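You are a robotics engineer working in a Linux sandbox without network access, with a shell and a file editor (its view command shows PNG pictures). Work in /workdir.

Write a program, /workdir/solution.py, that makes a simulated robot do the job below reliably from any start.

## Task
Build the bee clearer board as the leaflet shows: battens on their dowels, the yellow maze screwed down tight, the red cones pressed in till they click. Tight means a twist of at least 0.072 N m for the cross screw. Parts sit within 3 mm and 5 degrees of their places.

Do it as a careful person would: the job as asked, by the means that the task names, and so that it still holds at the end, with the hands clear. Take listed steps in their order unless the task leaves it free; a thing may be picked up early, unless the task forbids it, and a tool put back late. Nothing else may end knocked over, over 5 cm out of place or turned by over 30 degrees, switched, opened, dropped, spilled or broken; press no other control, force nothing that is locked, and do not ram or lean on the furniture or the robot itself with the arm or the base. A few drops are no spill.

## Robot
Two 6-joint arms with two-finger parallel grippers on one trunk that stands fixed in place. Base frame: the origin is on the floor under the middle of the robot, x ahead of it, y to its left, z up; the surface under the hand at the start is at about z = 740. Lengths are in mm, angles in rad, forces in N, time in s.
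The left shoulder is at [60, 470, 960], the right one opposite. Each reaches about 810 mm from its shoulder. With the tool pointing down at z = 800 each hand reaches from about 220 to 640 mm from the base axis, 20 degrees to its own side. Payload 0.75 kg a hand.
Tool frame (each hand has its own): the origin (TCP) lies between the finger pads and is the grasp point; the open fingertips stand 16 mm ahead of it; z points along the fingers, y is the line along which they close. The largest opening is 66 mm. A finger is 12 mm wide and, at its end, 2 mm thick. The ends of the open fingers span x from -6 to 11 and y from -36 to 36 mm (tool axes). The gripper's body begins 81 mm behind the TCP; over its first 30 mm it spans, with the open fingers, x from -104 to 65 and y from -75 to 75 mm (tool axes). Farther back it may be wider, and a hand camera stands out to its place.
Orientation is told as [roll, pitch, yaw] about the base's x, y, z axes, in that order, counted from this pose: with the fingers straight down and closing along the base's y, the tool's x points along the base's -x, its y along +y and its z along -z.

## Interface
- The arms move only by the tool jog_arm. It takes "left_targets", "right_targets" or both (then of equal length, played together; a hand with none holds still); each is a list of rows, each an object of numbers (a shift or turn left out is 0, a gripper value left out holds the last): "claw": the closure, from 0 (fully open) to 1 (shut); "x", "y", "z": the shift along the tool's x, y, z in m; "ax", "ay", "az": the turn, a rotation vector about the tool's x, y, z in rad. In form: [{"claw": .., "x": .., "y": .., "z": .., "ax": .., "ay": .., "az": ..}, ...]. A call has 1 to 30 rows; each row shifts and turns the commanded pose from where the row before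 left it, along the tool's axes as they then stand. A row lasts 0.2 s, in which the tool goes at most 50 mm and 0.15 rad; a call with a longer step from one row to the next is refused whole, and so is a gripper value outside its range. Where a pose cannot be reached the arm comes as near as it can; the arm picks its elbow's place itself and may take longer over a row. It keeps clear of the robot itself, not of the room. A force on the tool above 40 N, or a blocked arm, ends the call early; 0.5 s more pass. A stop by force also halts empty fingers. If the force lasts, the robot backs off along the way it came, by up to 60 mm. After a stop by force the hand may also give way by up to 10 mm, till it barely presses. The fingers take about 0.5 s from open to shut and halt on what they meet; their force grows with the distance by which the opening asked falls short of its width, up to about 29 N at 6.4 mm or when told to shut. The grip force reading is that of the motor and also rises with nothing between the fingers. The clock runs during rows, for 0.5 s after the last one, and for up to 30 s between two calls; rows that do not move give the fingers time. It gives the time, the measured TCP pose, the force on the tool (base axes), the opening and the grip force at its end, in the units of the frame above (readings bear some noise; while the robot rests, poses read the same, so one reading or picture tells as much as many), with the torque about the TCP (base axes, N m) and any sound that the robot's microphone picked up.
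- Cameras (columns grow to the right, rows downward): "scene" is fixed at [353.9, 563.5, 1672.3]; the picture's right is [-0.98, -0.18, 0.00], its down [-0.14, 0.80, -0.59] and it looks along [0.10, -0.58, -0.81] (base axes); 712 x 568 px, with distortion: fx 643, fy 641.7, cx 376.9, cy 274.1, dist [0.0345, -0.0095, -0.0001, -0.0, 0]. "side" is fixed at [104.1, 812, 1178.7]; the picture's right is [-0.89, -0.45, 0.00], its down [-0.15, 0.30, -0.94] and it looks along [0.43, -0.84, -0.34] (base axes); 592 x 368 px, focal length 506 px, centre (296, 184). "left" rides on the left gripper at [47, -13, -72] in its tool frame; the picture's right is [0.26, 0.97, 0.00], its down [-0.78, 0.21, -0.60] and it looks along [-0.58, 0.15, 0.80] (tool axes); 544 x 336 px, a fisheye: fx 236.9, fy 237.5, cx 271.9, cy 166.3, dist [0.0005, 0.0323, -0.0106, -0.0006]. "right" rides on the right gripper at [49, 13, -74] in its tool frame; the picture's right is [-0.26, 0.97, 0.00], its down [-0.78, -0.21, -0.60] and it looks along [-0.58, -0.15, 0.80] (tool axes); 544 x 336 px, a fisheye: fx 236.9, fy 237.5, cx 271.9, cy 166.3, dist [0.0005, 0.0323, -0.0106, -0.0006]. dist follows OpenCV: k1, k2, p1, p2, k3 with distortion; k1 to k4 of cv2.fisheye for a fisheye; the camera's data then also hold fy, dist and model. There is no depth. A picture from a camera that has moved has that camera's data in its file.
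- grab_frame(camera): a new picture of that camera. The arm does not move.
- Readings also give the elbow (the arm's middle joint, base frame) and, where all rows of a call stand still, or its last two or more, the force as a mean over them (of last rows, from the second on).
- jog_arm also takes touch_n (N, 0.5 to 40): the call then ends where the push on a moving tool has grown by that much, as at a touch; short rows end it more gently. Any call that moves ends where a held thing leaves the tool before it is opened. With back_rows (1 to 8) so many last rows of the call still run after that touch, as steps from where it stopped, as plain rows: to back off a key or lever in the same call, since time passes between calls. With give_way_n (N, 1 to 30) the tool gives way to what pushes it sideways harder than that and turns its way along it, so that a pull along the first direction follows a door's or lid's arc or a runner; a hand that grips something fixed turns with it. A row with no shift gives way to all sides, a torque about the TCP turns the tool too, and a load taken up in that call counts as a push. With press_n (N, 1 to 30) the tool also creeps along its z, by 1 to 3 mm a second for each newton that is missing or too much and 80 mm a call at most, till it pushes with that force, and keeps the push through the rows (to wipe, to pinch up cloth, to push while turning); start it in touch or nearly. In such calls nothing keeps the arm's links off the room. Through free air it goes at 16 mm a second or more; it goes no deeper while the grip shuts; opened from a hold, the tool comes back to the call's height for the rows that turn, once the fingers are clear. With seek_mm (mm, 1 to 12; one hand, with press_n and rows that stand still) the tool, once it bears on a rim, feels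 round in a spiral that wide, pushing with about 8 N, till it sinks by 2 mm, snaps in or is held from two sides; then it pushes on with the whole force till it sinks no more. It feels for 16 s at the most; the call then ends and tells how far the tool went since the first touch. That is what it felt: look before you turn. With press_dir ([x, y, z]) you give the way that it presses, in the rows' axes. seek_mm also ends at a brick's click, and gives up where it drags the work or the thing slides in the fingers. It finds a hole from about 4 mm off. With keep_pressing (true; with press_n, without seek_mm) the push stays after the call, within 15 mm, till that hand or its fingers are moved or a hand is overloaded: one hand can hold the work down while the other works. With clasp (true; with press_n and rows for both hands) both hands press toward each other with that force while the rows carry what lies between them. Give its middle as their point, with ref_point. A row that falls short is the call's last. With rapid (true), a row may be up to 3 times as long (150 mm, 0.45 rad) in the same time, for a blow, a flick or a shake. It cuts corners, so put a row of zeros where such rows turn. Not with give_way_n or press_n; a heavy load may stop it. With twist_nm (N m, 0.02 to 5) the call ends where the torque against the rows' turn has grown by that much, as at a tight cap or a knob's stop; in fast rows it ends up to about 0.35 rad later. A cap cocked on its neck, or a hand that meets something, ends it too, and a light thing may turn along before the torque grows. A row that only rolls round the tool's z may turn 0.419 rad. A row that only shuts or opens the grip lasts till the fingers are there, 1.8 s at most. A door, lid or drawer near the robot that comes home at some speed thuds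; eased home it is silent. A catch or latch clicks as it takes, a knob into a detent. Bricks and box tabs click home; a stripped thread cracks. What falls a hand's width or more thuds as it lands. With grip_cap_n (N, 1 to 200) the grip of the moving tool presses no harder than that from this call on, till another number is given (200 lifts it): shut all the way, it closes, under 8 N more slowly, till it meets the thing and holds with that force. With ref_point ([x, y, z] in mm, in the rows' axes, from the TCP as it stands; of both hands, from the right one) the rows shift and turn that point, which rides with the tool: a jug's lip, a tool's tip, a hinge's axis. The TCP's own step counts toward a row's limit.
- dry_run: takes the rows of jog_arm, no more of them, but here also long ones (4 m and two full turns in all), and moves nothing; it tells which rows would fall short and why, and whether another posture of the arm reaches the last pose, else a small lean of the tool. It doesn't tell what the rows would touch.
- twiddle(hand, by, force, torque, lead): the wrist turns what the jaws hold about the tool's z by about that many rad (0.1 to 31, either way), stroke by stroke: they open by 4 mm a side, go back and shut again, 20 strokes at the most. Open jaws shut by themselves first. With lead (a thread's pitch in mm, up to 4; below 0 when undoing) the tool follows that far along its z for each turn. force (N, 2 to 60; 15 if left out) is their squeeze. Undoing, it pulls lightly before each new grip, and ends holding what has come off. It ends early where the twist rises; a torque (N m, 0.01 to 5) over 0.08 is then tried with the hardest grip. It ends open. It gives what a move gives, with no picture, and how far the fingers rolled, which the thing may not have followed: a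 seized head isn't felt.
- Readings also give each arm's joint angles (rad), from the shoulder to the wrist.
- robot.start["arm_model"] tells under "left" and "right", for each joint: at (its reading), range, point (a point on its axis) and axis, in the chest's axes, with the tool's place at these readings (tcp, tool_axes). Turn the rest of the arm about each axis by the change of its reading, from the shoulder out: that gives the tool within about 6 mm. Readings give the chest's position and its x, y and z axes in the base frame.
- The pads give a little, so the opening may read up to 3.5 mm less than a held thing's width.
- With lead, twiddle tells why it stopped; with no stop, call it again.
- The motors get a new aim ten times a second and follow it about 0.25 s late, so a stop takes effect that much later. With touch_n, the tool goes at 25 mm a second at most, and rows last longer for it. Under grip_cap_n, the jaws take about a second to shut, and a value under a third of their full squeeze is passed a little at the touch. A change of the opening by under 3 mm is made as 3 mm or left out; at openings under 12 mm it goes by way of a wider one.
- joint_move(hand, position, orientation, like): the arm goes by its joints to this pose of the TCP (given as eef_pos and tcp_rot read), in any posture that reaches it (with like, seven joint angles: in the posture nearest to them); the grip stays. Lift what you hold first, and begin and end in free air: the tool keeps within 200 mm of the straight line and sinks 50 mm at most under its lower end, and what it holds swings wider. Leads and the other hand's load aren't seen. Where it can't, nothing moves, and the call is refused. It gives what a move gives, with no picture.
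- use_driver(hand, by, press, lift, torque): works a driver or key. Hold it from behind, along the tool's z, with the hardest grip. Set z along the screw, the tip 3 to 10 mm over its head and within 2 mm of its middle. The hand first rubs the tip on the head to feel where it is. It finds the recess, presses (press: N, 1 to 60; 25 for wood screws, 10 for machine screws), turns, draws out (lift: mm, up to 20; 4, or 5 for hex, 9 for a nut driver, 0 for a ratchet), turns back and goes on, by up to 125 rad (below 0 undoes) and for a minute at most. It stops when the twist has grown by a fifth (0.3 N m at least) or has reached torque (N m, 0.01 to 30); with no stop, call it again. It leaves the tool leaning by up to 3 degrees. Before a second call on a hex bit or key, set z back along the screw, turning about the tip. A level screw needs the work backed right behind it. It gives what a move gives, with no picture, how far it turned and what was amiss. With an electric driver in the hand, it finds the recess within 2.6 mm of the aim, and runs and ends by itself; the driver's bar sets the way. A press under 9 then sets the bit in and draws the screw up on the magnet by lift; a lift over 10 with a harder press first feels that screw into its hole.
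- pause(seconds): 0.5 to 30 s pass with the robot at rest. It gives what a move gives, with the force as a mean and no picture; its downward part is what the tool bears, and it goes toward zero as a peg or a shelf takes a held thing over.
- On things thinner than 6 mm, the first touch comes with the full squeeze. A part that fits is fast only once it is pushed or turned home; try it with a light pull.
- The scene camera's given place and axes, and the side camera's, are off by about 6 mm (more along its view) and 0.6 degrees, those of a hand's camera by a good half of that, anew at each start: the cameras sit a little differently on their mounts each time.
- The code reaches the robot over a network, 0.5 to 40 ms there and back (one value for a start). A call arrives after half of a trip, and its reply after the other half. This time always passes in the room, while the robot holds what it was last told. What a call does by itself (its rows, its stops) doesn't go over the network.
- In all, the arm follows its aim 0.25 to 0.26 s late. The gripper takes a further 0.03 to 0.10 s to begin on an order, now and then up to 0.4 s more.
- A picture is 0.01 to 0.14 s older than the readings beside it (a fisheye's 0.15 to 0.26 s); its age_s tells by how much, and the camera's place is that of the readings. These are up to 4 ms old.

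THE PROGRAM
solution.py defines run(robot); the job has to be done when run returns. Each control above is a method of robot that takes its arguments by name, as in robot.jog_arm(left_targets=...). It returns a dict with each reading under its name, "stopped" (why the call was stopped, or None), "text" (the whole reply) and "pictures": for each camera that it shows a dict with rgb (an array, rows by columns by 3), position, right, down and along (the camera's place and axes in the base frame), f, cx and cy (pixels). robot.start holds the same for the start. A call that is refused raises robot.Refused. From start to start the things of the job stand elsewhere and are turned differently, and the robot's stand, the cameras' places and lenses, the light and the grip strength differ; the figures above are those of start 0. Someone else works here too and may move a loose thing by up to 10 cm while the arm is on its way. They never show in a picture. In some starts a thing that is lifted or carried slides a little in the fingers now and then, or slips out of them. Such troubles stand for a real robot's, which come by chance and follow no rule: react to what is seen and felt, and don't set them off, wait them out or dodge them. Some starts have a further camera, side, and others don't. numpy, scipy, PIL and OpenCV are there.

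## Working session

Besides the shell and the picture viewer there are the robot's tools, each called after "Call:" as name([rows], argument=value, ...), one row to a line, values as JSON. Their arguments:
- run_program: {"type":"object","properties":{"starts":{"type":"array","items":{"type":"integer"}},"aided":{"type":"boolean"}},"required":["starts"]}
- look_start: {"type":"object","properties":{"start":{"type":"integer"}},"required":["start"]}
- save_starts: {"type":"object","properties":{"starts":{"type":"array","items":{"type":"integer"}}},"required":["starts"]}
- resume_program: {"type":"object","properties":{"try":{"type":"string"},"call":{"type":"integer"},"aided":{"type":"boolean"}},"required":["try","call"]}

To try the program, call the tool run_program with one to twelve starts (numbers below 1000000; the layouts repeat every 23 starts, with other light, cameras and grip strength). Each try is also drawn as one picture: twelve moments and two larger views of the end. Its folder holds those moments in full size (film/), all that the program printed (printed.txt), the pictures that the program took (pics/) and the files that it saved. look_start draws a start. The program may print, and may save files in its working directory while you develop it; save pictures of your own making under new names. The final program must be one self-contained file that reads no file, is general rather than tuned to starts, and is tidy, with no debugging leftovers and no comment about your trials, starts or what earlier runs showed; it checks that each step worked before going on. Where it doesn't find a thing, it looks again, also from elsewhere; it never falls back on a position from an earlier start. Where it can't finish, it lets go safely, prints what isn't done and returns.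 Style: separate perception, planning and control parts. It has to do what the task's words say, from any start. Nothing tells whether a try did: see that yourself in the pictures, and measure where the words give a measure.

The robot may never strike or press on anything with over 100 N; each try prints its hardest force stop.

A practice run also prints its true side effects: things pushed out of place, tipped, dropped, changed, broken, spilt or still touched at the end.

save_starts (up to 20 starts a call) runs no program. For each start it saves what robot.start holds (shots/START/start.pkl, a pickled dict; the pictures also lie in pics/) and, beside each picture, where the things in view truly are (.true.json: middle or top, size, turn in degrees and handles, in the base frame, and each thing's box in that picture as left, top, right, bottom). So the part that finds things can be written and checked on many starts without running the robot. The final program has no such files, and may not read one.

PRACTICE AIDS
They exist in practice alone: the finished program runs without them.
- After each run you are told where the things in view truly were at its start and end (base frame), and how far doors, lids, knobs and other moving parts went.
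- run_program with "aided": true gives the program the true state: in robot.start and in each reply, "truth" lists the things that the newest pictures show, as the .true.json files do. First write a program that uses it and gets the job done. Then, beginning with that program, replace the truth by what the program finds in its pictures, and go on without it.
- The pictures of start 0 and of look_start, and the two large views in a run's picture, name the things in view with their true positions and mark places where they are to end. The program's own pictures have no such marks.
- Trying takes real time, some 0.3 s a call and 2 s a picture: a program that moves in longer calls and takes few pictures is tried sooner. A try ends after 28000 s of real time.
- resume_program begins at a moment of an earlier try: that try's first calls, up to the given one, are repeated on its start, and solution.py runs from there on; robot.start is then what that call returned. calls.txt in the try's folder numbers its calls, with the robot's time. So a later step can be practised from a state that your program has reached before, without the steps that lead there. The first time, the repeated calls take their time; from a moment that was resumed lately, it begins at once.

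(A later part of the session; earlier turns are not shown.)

```bash
cd /workdir && wc -l src/* && ls runs | tail -12
```

```text
    19 src/00_head.py
   210 src/10_geometry.py
   361 src/20_shapes.py
   184 src/30_fit.py
   123 src/35_calib.py
   194 src/40_find.py
   461 src/50_plan.py
   226 src/60_control.py
   133 src/65_sight.py
   311 src/70_hands.py
   142 src/75_screws.py
   124 src/80_survey.py
   197 src/90_job.py
  2685 total
061_start89
061_start91
062_start82
063_start109
063_start70
063_start71
063_start72
063_start76
063_start81
063_start85
063_start88
index.txt
```

```bash
cd /workdir && cat src/00_head* src/60_control* src/65_sight*
```

```text
"""Builds the bee clearer board with two soft arms and their hand cameras.

The leaflet's order is kept: long battens, short battens, maze, screws, cones.
The file has these parts: geometry and the parts' shapes, perception (fitting the shapes to
pictures), planning (reach, grips, free room), control (moving the arms) and the job itself.
Lengths are in mm and angles in rad.
"""
import collections
import contextlib
import functools
import itertools
import re

import cv2
import numpy as np
from scipy import ndimage
from scipy.spatial.transform import Rotation


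# ======================================================================================
# Control: moving the soft arms
# ======================================================================================

class Arm:
    """One arm's readings, its last command, and how far its joints lag behind a command.

    Friction leaves each joint some play round the middle of its lag. A command therefore leads
    the wanted angle by that middle, and by the play in the direction of travel.
    """

    PLAY = np.array([0.0052, 0.0128, 0.006, 0.002, 0.0015, 0.0055])
    STIFFNESS = np.array([300, 300, 200, 45, 45, 20]) * 1000.0
    LEAST_STEP = np.array([0.003, 0.003, 0.003, 0.0008, 0.0008, 0.003])

    def __init__(self, hand, start):
        self.hand = hand
        self.kinematics = Kinematics(start["arm_model"][hand], np.array(start["chest position"]))
        self.model, self.shoulder = ArmModel(self.kinematics), self.kinematics.shoulder
        self.read(start)
        self.rest_here()

    def rest_here(self):
        """Notes that the command is the measured pose, as it is at first and after a stop."""
        self.aim, self.lag, self.usual_lag = self.q, np.zeros(6), np.zeros(6)

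    def read(self, reply):
        weights = np.array([10, 10, 10, 3000, 3000, 3000])
        q = self.kinematics.joints(reply[self.hand + "_joint angles"])
        miss = weights * twist_between(self.kinematics.forward(q), told_tool_pose(reply, self.hand))
        jacobian = weights[:, None] * self.kinematics.jacobian(q)
        self.q = q + np.linalg.solve(jacobian.T @ jacobian + 3000 ** 2 * np.eye(6), jacobian.T @ miss)
        self.opening = reply[self.hand + "_gripper_width"]
        self.force = np.array(reply[self.hand + "_force"])

    @property
    def tool(self):
        return self.model.tool(self.q)

    frame = tool                            # as the carrier of a part

    def commands_for(self, path):
        """The aims that make the joints follow a path, and their last directions of travel."""
        aims, heading, turning_point = [], np.zeros(6), self.q
        for q in path:
            moves = np.abs(q - turning_point) > 0.0007
            heading = np.where(moves, np.sign(q - turning_point), heading)
            turning_point = np.where(moves, q, turning_point)
            aims.append(q + self.lag + heading * self.PLAY)
        return aims, heading

    def rows_for(self, aims):
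        """The rows that take the command through these aims."""
        poses = [self.kinematics.forward(aim) for aim in [self.aim] + aims]
        steps = [inverse(a) @ b for a, b in zip(poses, poses[1:])]
        return [{name: float(value) for name, value in zip(("x", "y", "z", "ax", "ay", "az"), row)}
                for row in np.round([np.r_[step[:3, 3] / 1000, rotvec(step[:3, :3])] for step in steps], 10)]

    def learn_lag(self, before, heading):
        """Learns from a move through free air that began at the angles before."""
        moved, far = (self.q - before) * heading > 0.0004, np.abs(self.q - before).max() > 0.1
        lag = self.aim - self.q - heading * self.PLAY
        self.lag = self.lag + np.abs(heading) * np.where(moved & ~far, 0.5, 0.7) * (lag - self.lag)
        self.usual_lag = self.usual_lag + moved * (0.5 if far else 0.2) * (lag - self.usual_lag)

    def pressing(self, q, force):
        """The angles to ask for, so that the tool stays at q and pushes with this force."""
        return q + self.kinematics.jacobian(q)[:3].T @ force / self.STIFFNESS

    def misses(self, goal, points):
        """How far points that ride on the tool are from where the goal has them."""
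        return apply(goal, points) - apply(self.tool, points)

    def correction(self, goal, points):
        """The angles that mend a small miss; its last part is left to the finer wrist."""
        tool = self.tool
        weights = np.vstack([np.diag([1, 1, 0.6]) @ carried(tool[:3, 3], point)[:3] / np.sqrt(len(points))
                             for point in apply(tool, points)] + [np.eye(6)[3:] * [[50], [50], [100]]])
        miss = weights @ twist_between(tool, goal)
        jacobian = weights @ self.kinematics.jacobian(self.q + self.model.errors[:6])
        used = np.ones(6, bool)
        for least in (self.LEAST_STEP * [1, 1, 1, 0, 0, 0], self.LEAST_STEP, None):
            step, part = np.zeros(6), jacobian[:, used]
            step[used] = np.linalg.solve(part.T @ part + 30 * np.eye(used.sum()), part.T @ miss)
            if least is not None:
                used &= np.abs(step) >= least
        return self.q + step

    def joints_for(self, tool):
        q = self.model.joints_for(tool)
        if q is None:
            raise Mishap(f"the {self.hand} arm cannot reach {tool[:3, 3].round()}")
        return q


class Mishap(Exception):
    """A step went otherwise than planned; it may be tried again."""


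class Rig:
    """Moves the arms, alone or together, and takes their pictures."""

    ROW_SHIFT, ROW_TURN, ROWS = 36.0, 0.11, 30

    def __init__(self, robot):
        self.robot = robot
        self.arms = {hand: Arm(hand, robot.start) for hand in HANDS}
        self.fixed_cameras = [camera for camera in robot.start["pictures"] if camera not in HANDS]
        self.reply, self.clicked = robot.start, False

    def call(self, control, **arguments):
        try:
            self.reply = getattr(self.robot, control)(**arguments)
        except self.robot.Refused as refusal:
            raise Mishap(f"a move was refused: {refusal}") from refusal
        for arm in self.arms.values():
            arm.read(self.reply)
        self.clicked |= bool(re.search("heard: .*(snap|click)", self.reply["text"]))
        for sound in re.findall("heard: .*", self.reply["text"]): note("HEARD", sound)  # DEV
        return self.reply

    def send(self, aims, openings=(), **options):
        """Leads commands through aims; openings are pairs (row, mm). Returns why that was stopped, or None."""
        for first in range(0, len(next(iter(aims.values()))), self.ROWS):
            chunks = {arm: own[first:first + self.ROWS] for arm, own in aims.items()}
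            targets = {arm.hand + "_targets": arm.rows_for(chunk) for arm, chunk in chunks.items()}
            for rows, (index, opening) in itertools.product(targets.values(), openings):
                if first <= index < first + self.ROWS:
                    rows[index - first]["claw"] = 1 - opening / Fingers.WIDEST
            reply = self.call("jog_arm", **targets, **options)
            stopped = reply["stopped"] or "".join(re.findall(".*out of reach.*", reply["text"]))
            for arm, chunk in chunks.items():
                arm.aim = chunk[-1]
                if stopped:
                    arm.rest_here()
            if stopped:
                return stopped
        return None

    def follow(self, paths, free=True, opening=None, **options):
        """Leads arms along joint paths of equal length; free says that nothing is in the way."""
        before, headings, aims = {arm: arm.q for arm in paths}, {}, {}
        for arm, path in paths.items():
            aims[arm], headings[arm] = arm.commands_for(path)
        lead_in = int(np.ceil(max(
            self._rows_needed([arm.kinematics.forward(q) for q in (arm.aim, own[0])]) / 1.2
            for arm, own in aims.items())))
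        aims = {arm: list(np.linspace(arm.aim, own[0], lead_in + 1)[1:-1]) + own + own[-1:]
                for arm, own in aims.items()}
        stopped = self.send(aims, [] if opening is None else [(0, opening)], **options)
        if stopped:
            raise Mishap(stopped)
        for arm in paths if free else ():
            arm.learn_lag(before[arm], headings[arm])

    def _fractions(self, length, speed):
        """Eased fractions of a way that is so many full rows long."""
        count = int(np.ceil(length / speed)) + (2 if length > 0.15 else 0)
        steps = np.minimum(np.minimum(np.arange(count) + 0.5, np.arange(count)[::-1] + 0.5), 2.0)
        return np.cumsum(steps) / steps.sum() if count else np.ones(1)

    def _rows_needed(self, poses):
        twists = np.array([twist_between(a, b) for a, b in zip(poses, poses[1:])])
        return len(twists) * max(norm(twists[:, :3]).max() / self.ROW_SHIFT,
                                 norm(twists[:, 3:]).max() / self.ROW_TURN)

    def _joint_paths(self, legs, speed):
        """Paths of equal length for legs (from, to) of each arm."""
        length = max(max(self._rows_needed([arm.kinematics.forward(q) for q in np.linspace(*leg, 9)]),
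                         np.abs(leg[1] - leg[0]).max() / 0.2) for arm, leg in legs.items())
        fractions = self._fractions(length, speed)
        return {arm: [a + f * (b - a) for f in fractions] for arm, (a, b) in legs.items()}

    def swing(self, goals, speed=1.0, **options):
        """Moves arms by their joints to the given angles."""
        self.follow(self._joint_paths({arm: (arm.q, goal) for arm, goal in goals.items()}, speed), **options)

    def swing_through(self, arm, stations, speed=1.0, **options):
        legs = zip([arm.q] + stations, stations)
        self.follow({arm: [q for leg in legs for q in self._joint_paths({arm: leg}, speed)[arm]]}, **options)

    def glide(self, goals, speed=1.0, **options):
        """Moves tools in straight lines to the given poses; two of them keep their distance."""
        length = max(self._rows_needed([arm.tool, goal]) for arm, goal in goals.items())
        start, end = (np.mean([tool[:3, 3] for tool in tools], 0)
                      for tools in ([arm.tool for arm in goals], goals.values()))
        paths = {}
        for arm, goal in goals.items():
            tool = arm.tool
            turn = twist_between(tool, goal)[3:]
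            lever, last_lever = tool[:3, 3] - start, rot(-turn) @ (goal[:3, 3] - end)
            paths[arm] = [arm.joints_for(pose(
                start + f * (end - start) + rot(f * turn) @ (lever + f * (last_lever - lever)),
                rot(f * turn) @ tool[:3, :3])) for f in self._fractions(length, speed)]
        self.follow(paths, **options)

    def trace(self, arm, tools, rows_each=3):
        """Leads a tool that touches something through a few poses that lie close together."""
        stations = [arm.joints_for(tool) for tool in tools]
        legs = zip([arm.q] + stations, stations)
        self.follow({arm: [q for leg in legs for q in np.linspace(*leg, rows_each + 1)[1:]]}, free=False)

    def settle(self, goals, across=0.7, height=1.2, points=None, tries=6):
        """Mends what is left of a move until points on the tools are at their goals."""
        points = points or dict.fromkeys(goals, [Fingers.TIP * EZ])
        for _ in range(tries):
            misses = {arm: arm.misses(goal, points[arm]) for arm, goal in goals.items()}
            off = [arm for arm, miss in misses.items()
                   if norm(miss[:, :2]).max() > across or abs(miss[:, 2].mean()) > height]
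            if not off:
                return
            self.swing({arm: arm.correction(goals[arm], points[arm]) for arm in off})

    def set_opening(self, arms, opening, **options):
        """Takes the push off the joints, then moves the fingers."""
        for arm in arms:
            arm.lag = arm.usual_lag
        self.send({arm: [arm.q + arm.lag] * 4 for arm in arms}, [(2, opening)], **options)

    def picture(self, camera):
        return self.robot.grab_frame(camera=camera)["pictures"][camera]

    def look(self, arm):
        view = View(self.picture(arm.hand), arm.tool @ arm.model.mount)
        view.hide_fingers(arm.tool, arm.opening)
        return view
# ======================================================================================
# Control: looking
# ======================================================================================

class Sight:
    """Looks through the hand cameras and keeps the things' poses up to date."""

    IN_HAND = np.array([1.5, 0.6, 1.0, 0.02, 0.04, 0.015])
    IN_BOTH_HANDS = np.array([1.5, 0.6, 1.0, 0.02, 0.004, 0.004])
    BY_THE_HEAD = np.array([0.7, 0.4, 0.3, 0.015, 0.035, 0.001])

    def __init__(self, rig, room):
        self.rig, self.room = rig, room
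        self.board = Part(BOARD, None)
        self.forget()

    def forget(self):
        """Starts the calibration afresh."""
        models = {hand: arm.model for hand, arm in self.rig.arms.items()}
        self.calibration = Calibration(models, self.board)

    def board_was_touched(self):
        self.calibration.board_may_have_moved(2.0, 0.006)

    @property
    def assembly(self):
        return Assembly([thing for thing in self.room.things if thing.seat is not None])

    def _in_the_way(self, part):
        """The things that may hide a part; an obstacle's box is too rough for that."""
        return [thing for thing in self.room.things if thing is not part and not isinstance(thing.shape, Lump)]

    def board_in(self, arm, view):
        """The board's pose as this hand will meet it."""
        assembly, loose = self.assembly, [thing for thing in self._in_the_way(self.board) if thing.seat is None]
        for distance, turn in ((0.3, 0.001), (8.0, 0.03)):
            self.calibration.board_may_have_moved(distance, turn)
            frame = self.calibration.see_board(arm.hand, arm.q, view, assembly, loose)
            if frame is not None:
                return frame
        raise Mishap("the board is not seen where it was")

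    def _best(self, view, part, starts, prior, pivot):
        lever = carried(pivot, starts[0][:3, 3])
        if part.shape is SCREW and part.carrier in self.rig.arms.values():
            fit = best_fit(view, HELD_SCREW, starts, lever @ prior @ lever.T)
        else:
            fit = best_fit(view, part.shape, starts, lever @ prior @ lever.T, self._in_the_way(part))
        note(part.shape.name, view, fit, starts[0])  # DEV
        return fit

    @staticmethod
    def _convinces(fit, shape):
        least = (0.5, 5) if shape is SCREW else (0.6, 10)
        return fit.good(*least) and fit.missed < 0.58

    def _fit(self, view, part, start, prior, pivot):
        fit = self._best(view, part, [start] * 3, prior, pivot)
        if not self._convinces(fit, part.shape):
            raise Mishap(f"the {part.shape.name} is not seen where it was")
        return fit.frame

    def resting(self, arm, view, part, across=2.5, turn=0.03):
        """The pose of a part that lies about where it is thought to."""
        pivot = arm.tool[:3, 3] * (1, 1, 0) + part.frame[2, 3] * EZ
        turn *= 4 if part.shape is CONE else 1
        prior = spread(across, 0.5, 0.02 if part.shape is CONE else 0.004, turn)
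        if part.shape is CONE:
            pivot = part.frame[:3, 3]
        prior += self.calibration.doubt(arm.hand, arm.q, pivot)
        return squared_up(part.shape, self._fit(view, part, part.frame, prior, pivot))

    def locate(self, arm, view, part):
        """The pose of a part that is to be gripped, as this hand will meet it."""
        if part.seat is not None:
            return self.board_in(arm, view) @ part.local
        if part.carrier is not None and part.carrier.shape is BLOCK:
            return self.resting(arm, view, part.carrier) @ part.local
        try:
            part.frame = self.resting(arm, view, part)
        except Mishap:
            part.frame = self.resting(arm, view, part, 7, 0.08)
        return part.frame

    def held(self, arm, view, hold):
        """Measures how a held part lies in this hand; it may have slid or swung between the pads."""
        part, expected, axes = hold.part, hold.expected(arm), np.kron(np.eye(2), arm.tool[:3, :3])
        deviations = (self.BY_THE_HEAD if part.shape is SCREW else
                      self.IN_BOTH_HANDS if len(hold.arms) == 2 else self.IN_HAND)
        prior = axes @ np.diag(deviations ** 2) @ axes.T
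        pivot = expected[:3, 3] if part.shape is SCREW else apply(arm.tool, Fingers.PAD)
        fit = self._best(view, part, [expected] * 3, prior, pivot)
        if fit.support < 0.88 or not self._convinces(fit, part.shape):
            slides = [axes @ (x * deviations[0], 0, z, 0, swing * deviations[4], 0)
                      for swing in (0, -7, 7) for z in (0, 4, -4) for x in (0, -4.5, 4.5, -9, 9)]
            starts = [nudged(expected, carried(pivot, expected[:3, 3]) @ slide) for slide in slides]
            other = self._best(view, part, starts, 5 * prior, pivot)
            if other.support > fit.support + 0.12 or other.support > 0.75 and not self._convinces(fit, part.shape):
                fit = other
        if self._convinces(fit, part.shape):
            hold.regrip(arm, inverse(fit.frame) @ arm.tool)

    def held_on_its_tip(self, arm, view, hold, height):
        """Measures a held screw whose tip stands at a known height, which tells its distance from the camera."""
        expected = hold.expected(arm)
        tip = apply(expected, -Screw.LENGTH * EZ)
        standing = view.eye + (tip - view.eye) * (height - view.eye[2]) / (tip[2] - view.eye[2])
        starts = [pose(standing, rot(swing * arm.tool[:3, 1])) @ shifted(expected, -tip)
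                  for swing in (0, 0, 0.07, -0.07, 0.14, -0.14, 0.21, -0.21)]
        fit = self._best(view, hold.part, starts, spread(0.7, 0.15, 0.03, 0.001), standing)
        hold.regrip(arm, inverse(fit.frame if self._convinces(fit, SCREW) else starts[0]) @ arm.tool)

    def off_seat(self, arm, view, part, seat):
        """How far each hole of a part seems to lie from its seat, across the line of sight."""
        seated = self.board_in(arm, view) @ seat
        prior = spread(1.2, 2.0, 0.08 if part.shape is CONE else 2.0 / norm(part.shape.holes).max(), 0.01)
        found, wanted = (apply(frame, part.shape.holes)
                         for frame in (self._fit(view, part, seated, prior, seated[:3, 3]), seated))
        return norm(cross(found - wanted, unit(wanted - view.eye)))

    def screw_seat(self, arm, view, seat):
        """Where a screw's seat on the maze is, as this hand will meet it."""
        (maze,) = self.room.of(MAZE)
        self.board_was_touched()
        with contextlib.suppress(Mishap):
            self.board_in(arm, view)
        return self.resting(arm, view, maze, 1.5, 0.01) @ inverse(maze.local) @ seat

    def standing_proud(self, view, screw, seated, expected):
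        """How far a screw's head stands above its seat."""
        start = raised(seated, expected)
        frame = self._fit(view, screw, start, spread(0.25, 1.2, 0.015, 0.001), start[:3, 3])
        return frame[2, 3] - seated[2, 3]
```

```bash
cd /workdir && cat src/70_hands* src/75_screws*
```

```text
# ======================================================================================
# Control: taking, carrying and fitting parts
# ======================================================================================

class Hold:
    """A part in one hand or in both, with each tool's pose in the part's axes."""

    def __init__(self, part, grips):
        self.part, self.arms, self.origin = part, list(grips), part.frame
        self.grips = {arm: grip.tool for arm, grip in grips.items()}
        self.opening = min(grip.opening for grip in grips.values())
        self.widths = {arm: arm.opening for arm in grips}
        part.carrier, part.seat = self.arms[0], None
        self.regrip(self.arms[0], self.grips[self.arms[0]])

    def regrip(self, arm, grip):
        self.grips[arm] = grip
        self.part.local = inverse(self.grips[self.arms[0]])

    def expected(self, arm):
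        """The part's pose by this hand's grip, and in line with the other hand if that holds it too."""
        frame, pivot = arm.tool @ inverse(self.grips[arm]), apply(arm.tool, Fingers.PAD)
        for other in set(self.arms) - {arm}:
            assumed, actual = (unit(apply(tool, Fingers.PAD) - pivot) for tool in (frame @ self.grips[other], other.tool))
            frame = pose(pivot, rot(cross(assumed, actual))) @ shifted(frame, -pivot)
        return frame

    def tools(self, frame):
        """The tools' poses that bring the part to this pose."""
        return {arm: frame @ grip for arm, grip in self.grips.items()}

    def slipped(self):
        return [arm for arm, width in self.widths.items() if arm.opening < 0.55 * width]


def all_raised(tools, height):
    return {arm: raised(tool, height) for arm, tool in tools.items()}


class Hands:
    """The basic things that the hands do with parts."""

    HOVER, LIFT, CARRYING_SPEED = 38.0, 32.0, 0.7

    def __init__(self, rig, room, sight):
        self.rig, self.room, self.sight, self.board = rig, room, sight, sight.board
        self.hold = None

    def travel(self, arm, tool, opening=None):
        """Takes a tool to a pose, over whatever is in the way."""
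        load = self.hold.part if self.hold and arm in self.hold.arms else None
        stations = route(arm, arm.joints_for(tool), self.room, load)
        self.rig.swing_through(arm, stations, self.CARRYING_SPEED if load else 1.0, opening=opening)
        note("travel", len(stations), twist_between(tool, arm.tool) * [1, 1, 1, 1e3, 1e3, 1e3])  # DEV

    def rise(self, arms, height):
        self.rig.glide({arm: raised(arm.tool, height) for arm in arms})

    def park(self, arm):
        """Moves a hand up and aside, out of the other's way."""
        rest = pose(arm.shoulder * (0, 0.9, 0) + (370, 0, 960), DOWN)
        if norm(arm.tool[:3, 3] - rest[:3, 3]) > 30:
            self.travel(arm, rest)

    def make_room_for(self, arms):
        for arm in self.rig.arms.values():
            if arm not in arms:
                self.park(arm)

    def reach_round(self, part, grips):
        """Brings open fingers round a part, having looked at it from close by."""
        self.make_room_for(grips)
        expected = {arm: part.frame @ grip.tool for arm, grip in grips.items()}
        for arm, grip in grips.items():
            self.travel(arm, raised(expected[arm], self.HOVER), grip.opening)
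        goals = {arm: self.sight.locate(arm, self.rig.look(arm), part) @ grip.tool for arm, grip in grips.items()}
        if any(norm(arm.misses(goal, [np.zeros(3)])[0, :2]) > 3 for arm, goal in goals.items()):
            self.rig.glide(all_raised(goals, 24))
        self.rig.glide(all_raised(goals, 7))
        self.rig.glide(goals, free=False)
        self.rig.settle(goals, 1.1, 1.1, tries=4)
        note("reached", [twist_between(arm.tool, goal) * [1, 1, 1, 1e3, 1e3, 1e3] for arm, goal in goals.items()])  # DEV

    def shut_on(self, arms, shape):
        self.rig.set_opening(arms, 0, grip_cap_n=20 if shape is CONE else 200)
        note("shut", [arm.opening for arm in arms], [self.rig.reply[a.hand + "_gripper_force"] for a in arms])  # DEV
        if not all(shape.GRIPPED[0] < arm.opening < shape.GRIPPED[1] for arm in arms):
            raise Mishap(f"the fingers did not close on the {shape.name}")

    def take(self, part, grips):
        self.reach_round(part, grips)
        self.shut_on(grips, part.shape)
        arm, grip = next(iter(grips.items()))
        if part.shape is CONE and is_lying(part.frame) and arm.opening > 2 * Cone.BAND_RADIUS + 2:
            grips = {arm: grip._replace(tool=raised(grip.tool, 3.5))}       # from the thin flange to the band
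            self.rig.set_opening([arm], grip.opening)
            self.rig.glide({arm: part.frame @ grips[arm].tool}, free=False)
            self.shut_on(grips, CONE)
        self.hold = Hold(part, grips)
        self.rise(grips, self.LIFT)
        self.check_hold()

    def check_hold(self):
        if self.hold.slipped():
            raise Mishap(f"the {self.hold.part.shape.name} slipped from the fingers")

    def carry(self, frame):
        """Takes the held part to a pose."""
        tools = self.hold.tools(frame)
        if len(tools) == 1:
            self.travel(*tools.popitem())
        else:
            start = self.hold.part.frame
            height = max(start[2, 3], frame[2, 3], TABLE + Board.THICK + Board.DOWEL_HEIGHT + 14)
            for station in (raised(start, height - start[2, 3]), raised(frame, height - frame[2, 3])):
                self.rig.glide(self.hold.tools(station), self.CARRYING_SPEED)
            self.rig.glide(tools)
        self.check_hold()

    def release(self):
        """Opens the fingers and draws them up."""
        hold, self.hold = self.hold, None
        hold.part.ride(self.board if resting_height(hold.part.frame[:3, 3], self.board) > TABLE else None)
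        self.rig.set_opening(hold.arms, hold.opening)
        self.rise(hold.arms, self.HOVER)

    def put_down(self, frame):
        """Sets the held part down at a pose and lets go of it."""
        hold = self.hold
        self.carry(raised(frame, 22))
        for arm in hold.arms:
            self.sight.held(arm, self.rig.look(arm), hold)
        self.rig.glide(hold.tools(raised(frame, 6)))
        self.rig.glide(hold.tools(raised(frame, -0.7)), free=False)
        note("put", twist_between(frame, hold.part.frame) * [1, 1, 1, 1e3, 1e3, 1e3])  # DEV
        self.release()
        hold.part.frame = at_rest(hold.part.shape, frame)
        self.sight.board_was_touched()

    def let_go(self):
        """Frees the hands after a mishap; a part that is still held is put back."""
        hold = self.hold
        with contextlib.suppress(Mishap):
            if hold is not None and not hold.slipped():
                self.rig.glide({arm: raised(arm.tool, 25) for arm in hold.arms})
                self.put_down(hold.origin)
        with contextlib.suppress(Mishap):
            if self.hold is not None and len(hold.slipped()) < len(hold.arms):
                height = resting_height(hold.part.frame[:3, 3], self.board) + 26
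                self.rig.glide({arm: raised(arm.tool, min(height - arm.tool[2, 3], 0))
                                for arm in hold.arms if arm not in hold.slipped()}, 0.3, free=False)
        if self.hold is not None:
            self.hold = None
            hold.part.ride(None)
        for arm in self.rig.arms.values():
            self.rig.set_opening([arm], min(arm.opening + 14, Fingers.WIDEST))
            if arm.tool[2, 3] < TABLE + 80:
                with contextlib.suppress(Mishap):
                    self.rise([arm], 45)
        self.sight.board_was_touched()

    def rake(self, part, arm, tools):
        """Leads the shut fingers along a stroke behind a part, having looked at it from close by."""
        self.make_room_for([arm])
        self.travel(arm, raised(tools[0], self.HOVER), 40)
        planned = inverse(part.frame)
        tools = self.sight.locate(arm, self.rig.look(arm), part) @ planned @ tools
        self.rig.glide({arm: raised(tools[0], 16)}, opening=0, grip_cap_n=10)
        self.rig.glide({arm: tools[0]}, 0.5, free=False)
        self.rig.settle({arm: tools[0]}, 3.0, 1.5, tries=3)
        self.rig.trace(arm, tools[1:], 4)
        self.rise([arm], self.HOVER)

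    def pull_board(self, batten, grips, place):
        """Slides the board to a place by a batten that sits on its dowels."""
        self.reach_round(batten, grips)
        self.shut_on(grips, LONG)
        shift = place @ inverse(self.board.frame)
        self.rig.glide({arm: shift @ arm.tool for arm in grips}, 0.3, free=False)
        self.board.frame = place
        self.sight.calibration.board_may_have_moved(4, 0.015)
        self.rig.set_opening(grips, min(grip.opening for grip in grips.values()))
        self.rise(grips, self.HOVER)
        for arm in grips:
            self.sight.board_in(arm, self.rig.look(arm))

    def _press_in(self, arm):
        """Presses on what is held, harder step by step. Tells whether it clicked."""
        start = arm.q
        with contextlib.suppress(Mishap):
            for force in (12, 17, 22, 26, 30, 34, 38):
                if self.rig.clicked:
                    break
                self.rig.swing({arm: arm.pressing(start, -force * EZ)}, free=False)
                note("press", force, arm.tool[:3, 3], arm.force, self.rig.clicked)  # DEV
        self.rig.swing({arm: arm.q}, free=False)
        return self.rig.clicked

    def _aim(self, seat):
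        """Looks at the held part and the board. Returns the tools' poses that seat the part."""
        hold, goals = self.hold, {}
        for arm in hold.arms:
            view = self.rig.look(arm)
            self.sight.held(arm, view, hold)
            goals[arm] = self.sight.board_in(arm, view) @ seat @ hold.grips[arm]
        return goals

    def _mating_points(self):
        """For each hand the points of the held part that it has to aim, in its tool's axes."""
        points = {arm: apply(inverse(grip), self.hold.part.shape.holes) for arm, grip in self.hold.grips.items()}
        if len(points) == 1:
            return points
        return {arm: own[[norm(own).argmin()]] for arm, own in points.items()}

    def _offsets(self, goals):
        """For each hand where its mating points are, counted from where the goals have them."""
        return {arm: -arm.misses(goals[arm], points) for arm, points in self._mating_points().items()}

    def height_over(self, goals):
        return max(offsets[:, 2].mean() for offsets in self._offsets(goals).values())

    def peck(self, mouths, attempt):
        """Dips the held part into its holes by the shoulders alone, which keep their line.

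        Mouths are the tools' poses at which it just enters. Later attempts aim ever more beside them.
        """
        beside = 0.45 * np.sqrt(max(attempt - 1, 0)) * rot_z(2.4 * attempt)[:, 0]
        mouths, points = {arm: shifted(mouth, beside) for arm, mouth in mouths.items()}, self._mating_points()
        speeds = {arm: carried(arm.tool[:3, 3], apply(arm.tool, own).mean(0))[:3] @ arm.kinematics.jacobian(arm.q)[:, 1]
                  for arm, own in points.items()}
        way = np.mean([speed / speed[2] for speed in speeds.values()], 0)
        self.rig.glide({arm: shifted(mouth, 2.8 * way) for arm, mouth in mouths.items()})
        for _ in range(5):
            heights = {arm: own[:, 2].mean() for arm, own in self._offsets(mouths).items()
                       if norm(own - own[:, 2:] * way).max() > 0.45 or not 1.2 < own[:, 2].mean() < 4.5}
            if not heights:
                break
            self.rig.swing({arm: arm.correction(shifted(mouths[arm], np.clip(height, 1.8, 4) * way), points[arm])
                            for arm, height in heights.items()})
        before = self._offsets(mouths)
        self.rig.swing({arm: arm.q - np.eye(6)[1] * (own[:, 2].mean() + 3) / speeds[arm][2]
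                        for arm, own in before.items()}, free=False)
        note("peck", [own - own[:, 2:] * way for own in before.values()], list(self._offsets(mouths).values()))  # DEV

    def mate(self, seat, depth):
        """Lowers the held part onto its seat on the board; it has to slide in by depth, a cone till it clicks."""
        hold = self.hold
        self.carry(raised(self.board.frame @ seat, depth + 14))
        goals, self.rig.clicked = self._aim(seat), False
        for attempt in range(12):
            self.rig.glide(all_raised(goals, depth + 4))
            goals = self._aim(seat)
            self.peck(all_raised(goals, depth), attempt)
            self.rig.glide(all_raised(goals, depth - 7), 0.1, free=False)
            note("down", list(self._offsets(goals).values()), [a.force for a in hold.arms])  # DEV
            self.sight.board_was_touched()
            self.check_hold()
            if hold.part.shape is CONE:
                if self.height_over(goals) < depth - 1.3 and self._press_in(hold.arms[0]) or self.rig.clicked:
                    return
            elif self.height_over(goals) < depth - 3:
                self.rig.glide(all_raised(goals, -2), 0.15, free=False)
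                note("home", list(self._offsets(goals).values()), [a.force for a in hold.arms])  # DEV
                return
            self.rig.glide(all_raised(goals, depth + 8))
            self.check_hold()
        raise Mishap(f"the {hold.part.shape.name} does not go onto its seat")

    def lap_in(self, seat):
        """Lays a short batten in between the long ones, and nudges it along till it drops on its dowels.

        Its shoulders have less play than a hand can aim for. So it is first brought in a little
        inside its seat, where the long battens stand at full height and guide the shoulders.
        """
        hold, (arm,) = self.hold, self.hold.arms
        camera = hold.grips[arm] @ arm.model.mount
        near, far = sorted(SHORT.holes, key=lambda hole: norm(hole - camera[:3, 3]))
        along, outward = unit(far - near), np.sign(seat[0, 3]) * seat[0, :3]

        def offset(ahead, out, near_up, far_up):
            turn = rot(cross(along, (far_up - near_up) * EZ) / norm(far - near))
            return pose(near + ahead * along + out * outward + near_up * EZ - turn @ near, turn)

        def tool(*offsets):
            return seated @ offset(*offsets) @ hold.grips[arm]

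        def state():  # DEV
            m = apply(inverse(seated) @ arm.tool @ inverse(hold.grips[arm]), np.array([near, far])) - (near, far)  # DEV
            return np.c_[m @ along, m @ outward, m[:, 2]], arm.force  # DEV

        for attempt in range(4):
            self.carry(self.board.frame @ seat @ offset(0, 27, 28, 28))
            seated = self._aim(seat)[arm] @ inverse(hold.grips[arm])
            play = 3.5 + 4 * attempt
            self.rig.trace(arm, [tool(play, -5, 27, 33), tool(play, -5, 22, 31)])
            self.rig.settle({arm: tool(play, -5, 22, 31)}, 1.2, 1.5, self._mating_points(), 3)
            note("over", state())  # DEV
            back = 0.5 - play
            self.rig.trace(arm, [tool(play, -5, 13, 23), tool(back, -5, 13, 23), tool(back, -5, 11, 11),
                                 tool(back / 2, -5, 8, 7)], 4)
            note("landed", state())  # DEV
            self.sight.board_was_touched()
            self.check_hold()
            if (apply(inverse(seated) @ hold.part.frame, SHORT.holes) - SHORT.holes)[:, 2].max() < 12.5:
                self.rig.set_opening([arm], SHORT.WIDTH + 4)
                self.rig.trace(arm, [tool(0, out, up, up) for out, up in
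                                     ((-3, 8), (1, 7), (4.5, 6), (0, 5), (-4.5, 4), (0, 3), (5.5, 3), (0, 2), (-4, 2), (0, 1))], 4)
                note("home", state())  # DEV
                return
            self.rig.glide({arm: tool(0, -5, 28, 28)})
        raise Mishap("the short batten does not go between the long ones")


# ======================================================================================
# Control: setting and tightening screws
# ======================================================================================

class Screwing:
    """Sets screws into the maze and turns them home between the fingertips."""

    LONG_STROKE, SHORT_STROKE, LAST_STROKE, ROW_ROLL = 5.0, 2.4, 1.2, 0.4
    SEATING_TWIST, ASIDE = 0.04, 2.0

    def __init__(self, hands):
        self.hands, self.rig, self.sight = hands, hands.rig, hands.sight
        self.seated = self.proud = None     # of the screw that is being turned

    def insert(self, seat):
        """Lets the held screw down into its hole and leaves it standing there."""
        hold, (arm,) = self.hands.hold, self.hands.hold.arms
        seated = self.hands.board.frame @ seat

        def tip_at(offset):
            return hold.tools(shifted(seated, offset + Screw.LENGTH * EZ))

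        # The shiny tip shows by its colour against the plain yellow between the maze's holes.
        sight = (tip_at(0)[arm] @ arm.model.mount)[:3, 3] - seated[:3, 3]
        aside = 5 * EZ + 10 * sight * (1, 1, 0) / sight[2] - 13.5 * np.sign(seat[0, 3]) * self.hands.board.frame[:3, 0]
        self.hands.carry(shifted(seated, aside + (Screw.LENGTH + 12) * EZ))
        for attempt in range(24):
            if attempt % 3 == 0:
                self.rig.glide(tip_at(aside))
                self.rig.settle(tip_at(aside), 2.0, 2.0, tries=3)
                seated = self._measure(seat, seated, touch=attempt > 0)
                self.rig.glide(tip_at(6 * EZ))
            self.hands.peck(tip_at(0), attempt)
            if self.hands.height_over(tip_at(0)) < -1.8:
                for depth in (6, 9):
                    self.rig.glide(tip_at(-depth * EZ), free=False)
                    note("down", self.hands.height_over(tip_at(0)), arm.force)  # DEV
                self.hands.check_hold()
                if self.hands.height_over(tip_at(0)) < -5:
                    note("in", self.rig.look(arm))  # DEV
                    self.hands.release()
                    hold.part.seat, hold.part.local = seat, raised(seat, Screw.STANDING)
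                    return
            self.hands.rise([arm], 5 - self.hands.height_over(tip_at(0)))
            self.hands.check_hold()
        raise Mishap("the screw does not go into its hole")

    def _measure(self, seat, seated, touch):
        """Sees the held screw over the maze, and returns where its seat is.

        If it has slid in the fingers, or on request, it is seen once more with its tip on the maze.
        """
        hold, (arm,) = self.hands.hold, self.hands.hold.arms
        before, view = hold.part.frame, self.rig.look(arm)
        with contextlib.suppress(Mishap):
            seated = self.sight.screw_seat(arm, view, seat)
        self.sight.held(arm, view, hold)
        if touch or norm(hold.part.frame[:3, 3] - before[:3, 3]) > 1.5:
            gap = apply(hold.part.frame, -Screw.LENGTH * EZ)[2] - seated[2, 3]
            self.rig.glide({arm: raised(arm.tool, -gap - 5.5)}, 0.1, free=False)
            self.hands.check_hold()
            view = self.rig.look(arm)
            with contextlib.suppress(Mishap):
                seated = self.sight.screw_seat(arm, view, seat)
                note("touch", apply(hold.part.frame, -Screw.LENGTH * EZ)[2] - seated[2, 3], arm.force)  # DEV
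                self.sight.held_on_its_tip(arm, view, hold, seated[2, 3])
            self.hands.rise([arm], 6)
        return seated

    def drive(self, screw):
        """Turns a standing screw down till it bears, and then tight."""
        arm = min(self.rig.arms.values(), key=lambda arm: upright_strain([arm], [screw.frame[:3, 3]])[0])
        self.hands.make_room_for([arm])
        self.seated, self.proud = self.hands.board.frame @ screw.seat, screw.local[2, 3] - screw.seat[2, 3]
        self.hands.travel(arm, self._over(arm, 30, self.LONG_STROKE), 32)
        for count in range(20):
            stroke = self.LONG_STROKE if self.proud > 0.9 else self.SHORT_STROKE
            self._grip(arm, screw, max(self.proud - 1, 0.4), stroke, 0.0, look=count % 3 == 0)
            bears = self._turn(arm, stroke, 0.0, twist_nm=self.SEATING_TWIST)
            self.proud -= stroke / (2 * np.pi) * Screw.PITCH
            screw.local = raised(screw.seat, max(self.proud, 0))
            if bears and self.proud < 1.8 or self.proud < -1.0:
                break
        else:
            raise Mishap("the screw does not come down")
        # The pads hold more twist in a quick stroke than in a slow one.
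        self.proud = 0.0
        for count in range(6):
            self._grip(arm, screw, 0.4, self.LAST_STROKE, self.ASIDE, look=count % 2 == 0)
            self._turn(arm, self.LAST_STROKE, self.ASIDE)
        self.hands.rise([arm], self.hands.HOVER)

    def _over(self, arm, height, stroke, aside=0.0):
        """The tool's pose before a stroke, with the head so far aside along the pads."""
        axes = tool_axes(heading_of(self.seated[:3, 3] - arm.shoulder) + stroke / 2)
        return pose(self.seated[:3, 3] + (Fingers.TIP + height) * EZ - aside * axes[:, 0], axes)

    def _look(self, arm, screw, stroke):
        """Sees where the screw is, and how far it has still to go."""
        self.rig.glide({arm: raised(arm.tool, self.seated[2, 3] + Fingers.TIP + 15 - arm.tool[2, 3])}, opening=32)
        self.rig.swing({arm: arm.joints_for(self._over(arm, 15, stroke))})
        view = self.rig.look(arm)
        self.seated = self.sight.screw_seat(arm, view, screw.seat)
        seen = self.sight.standing_proud(view, screw, self.seated, max(self.proud, 0))
        note("proud", seen, self.proud)  # DEV
        if abs(seen - self.proud) > 1.3 and self.proud != 0:
            self.proud = (self.proud + seen) / 2
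        self.rig.glide({arm: self._over(arm, max(self.proud, 0) + 3, stroke)}, opening=18)

    def _grip(self, arm, screw, height, stroke, aside, look):
        """Shuts the fingertips on the head, with the wrist wound back for a stroke."""
        for attempt in range(4):
            if look or attempt:
                self._look(arm, screw, stroke)
            start = self._over(arm, height - 0.4 * attempt, stroke, aside)
            turn_back = arm.joints_for(start)[5] - arm.q[5]
            if abs(turn_back) > 0.3:
                self._roll(arm, turn_back, 0.0)
            self.rig.glide({arm: start}, free=False)
            self.rig.settle({arm: start}, 0.9, 0.7, tries=3)
            note("grip", twist_between(arm.tool, start)[:3])  # DEV
            with contextlib.suppress(Mishap):
                return self.hands.shut_on([arm], SCREW)
            self.rig.set_opening([arm], 18)
        raise Mishap("the fingers do not get hold of the screw's head")

    def _turn(self, arm, angle, aside, **options):
        """Turns the gripped head and lets go of it. Tells whether the twist ended the stroke."""
        roll = arm.q[5]  # DEV
        stopped = self._roll(arm, angle, aside, **options)
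        note("stroke", arm.q[5] - roll, arm.opening, (stopped or "")[:70])  # DEV
        self.rig.set_opening([arm], 18)
        return stopped is not None and "torque grew" in stopped

    def _roll(self, arm, angle, aside, **options):
        """Rolls the tool quickly round a line that runs so far aside of its own axis."""
        pivot = arm.kinematics.forward(arm.aim) @ pose(aside * EX)
        angles = np.linspace(0, angle, int(np.ceil(abs(angle) / self.ROW_ROLL - 1e-6)) + 1)[1:]
        aims = [arm.kinematics.postures(pivot @ pose(axes=rot_z(a)) @ pose(-aside * EX))[0] for a in angles]
        return self.rig.send({arm: aims}, **options)
```

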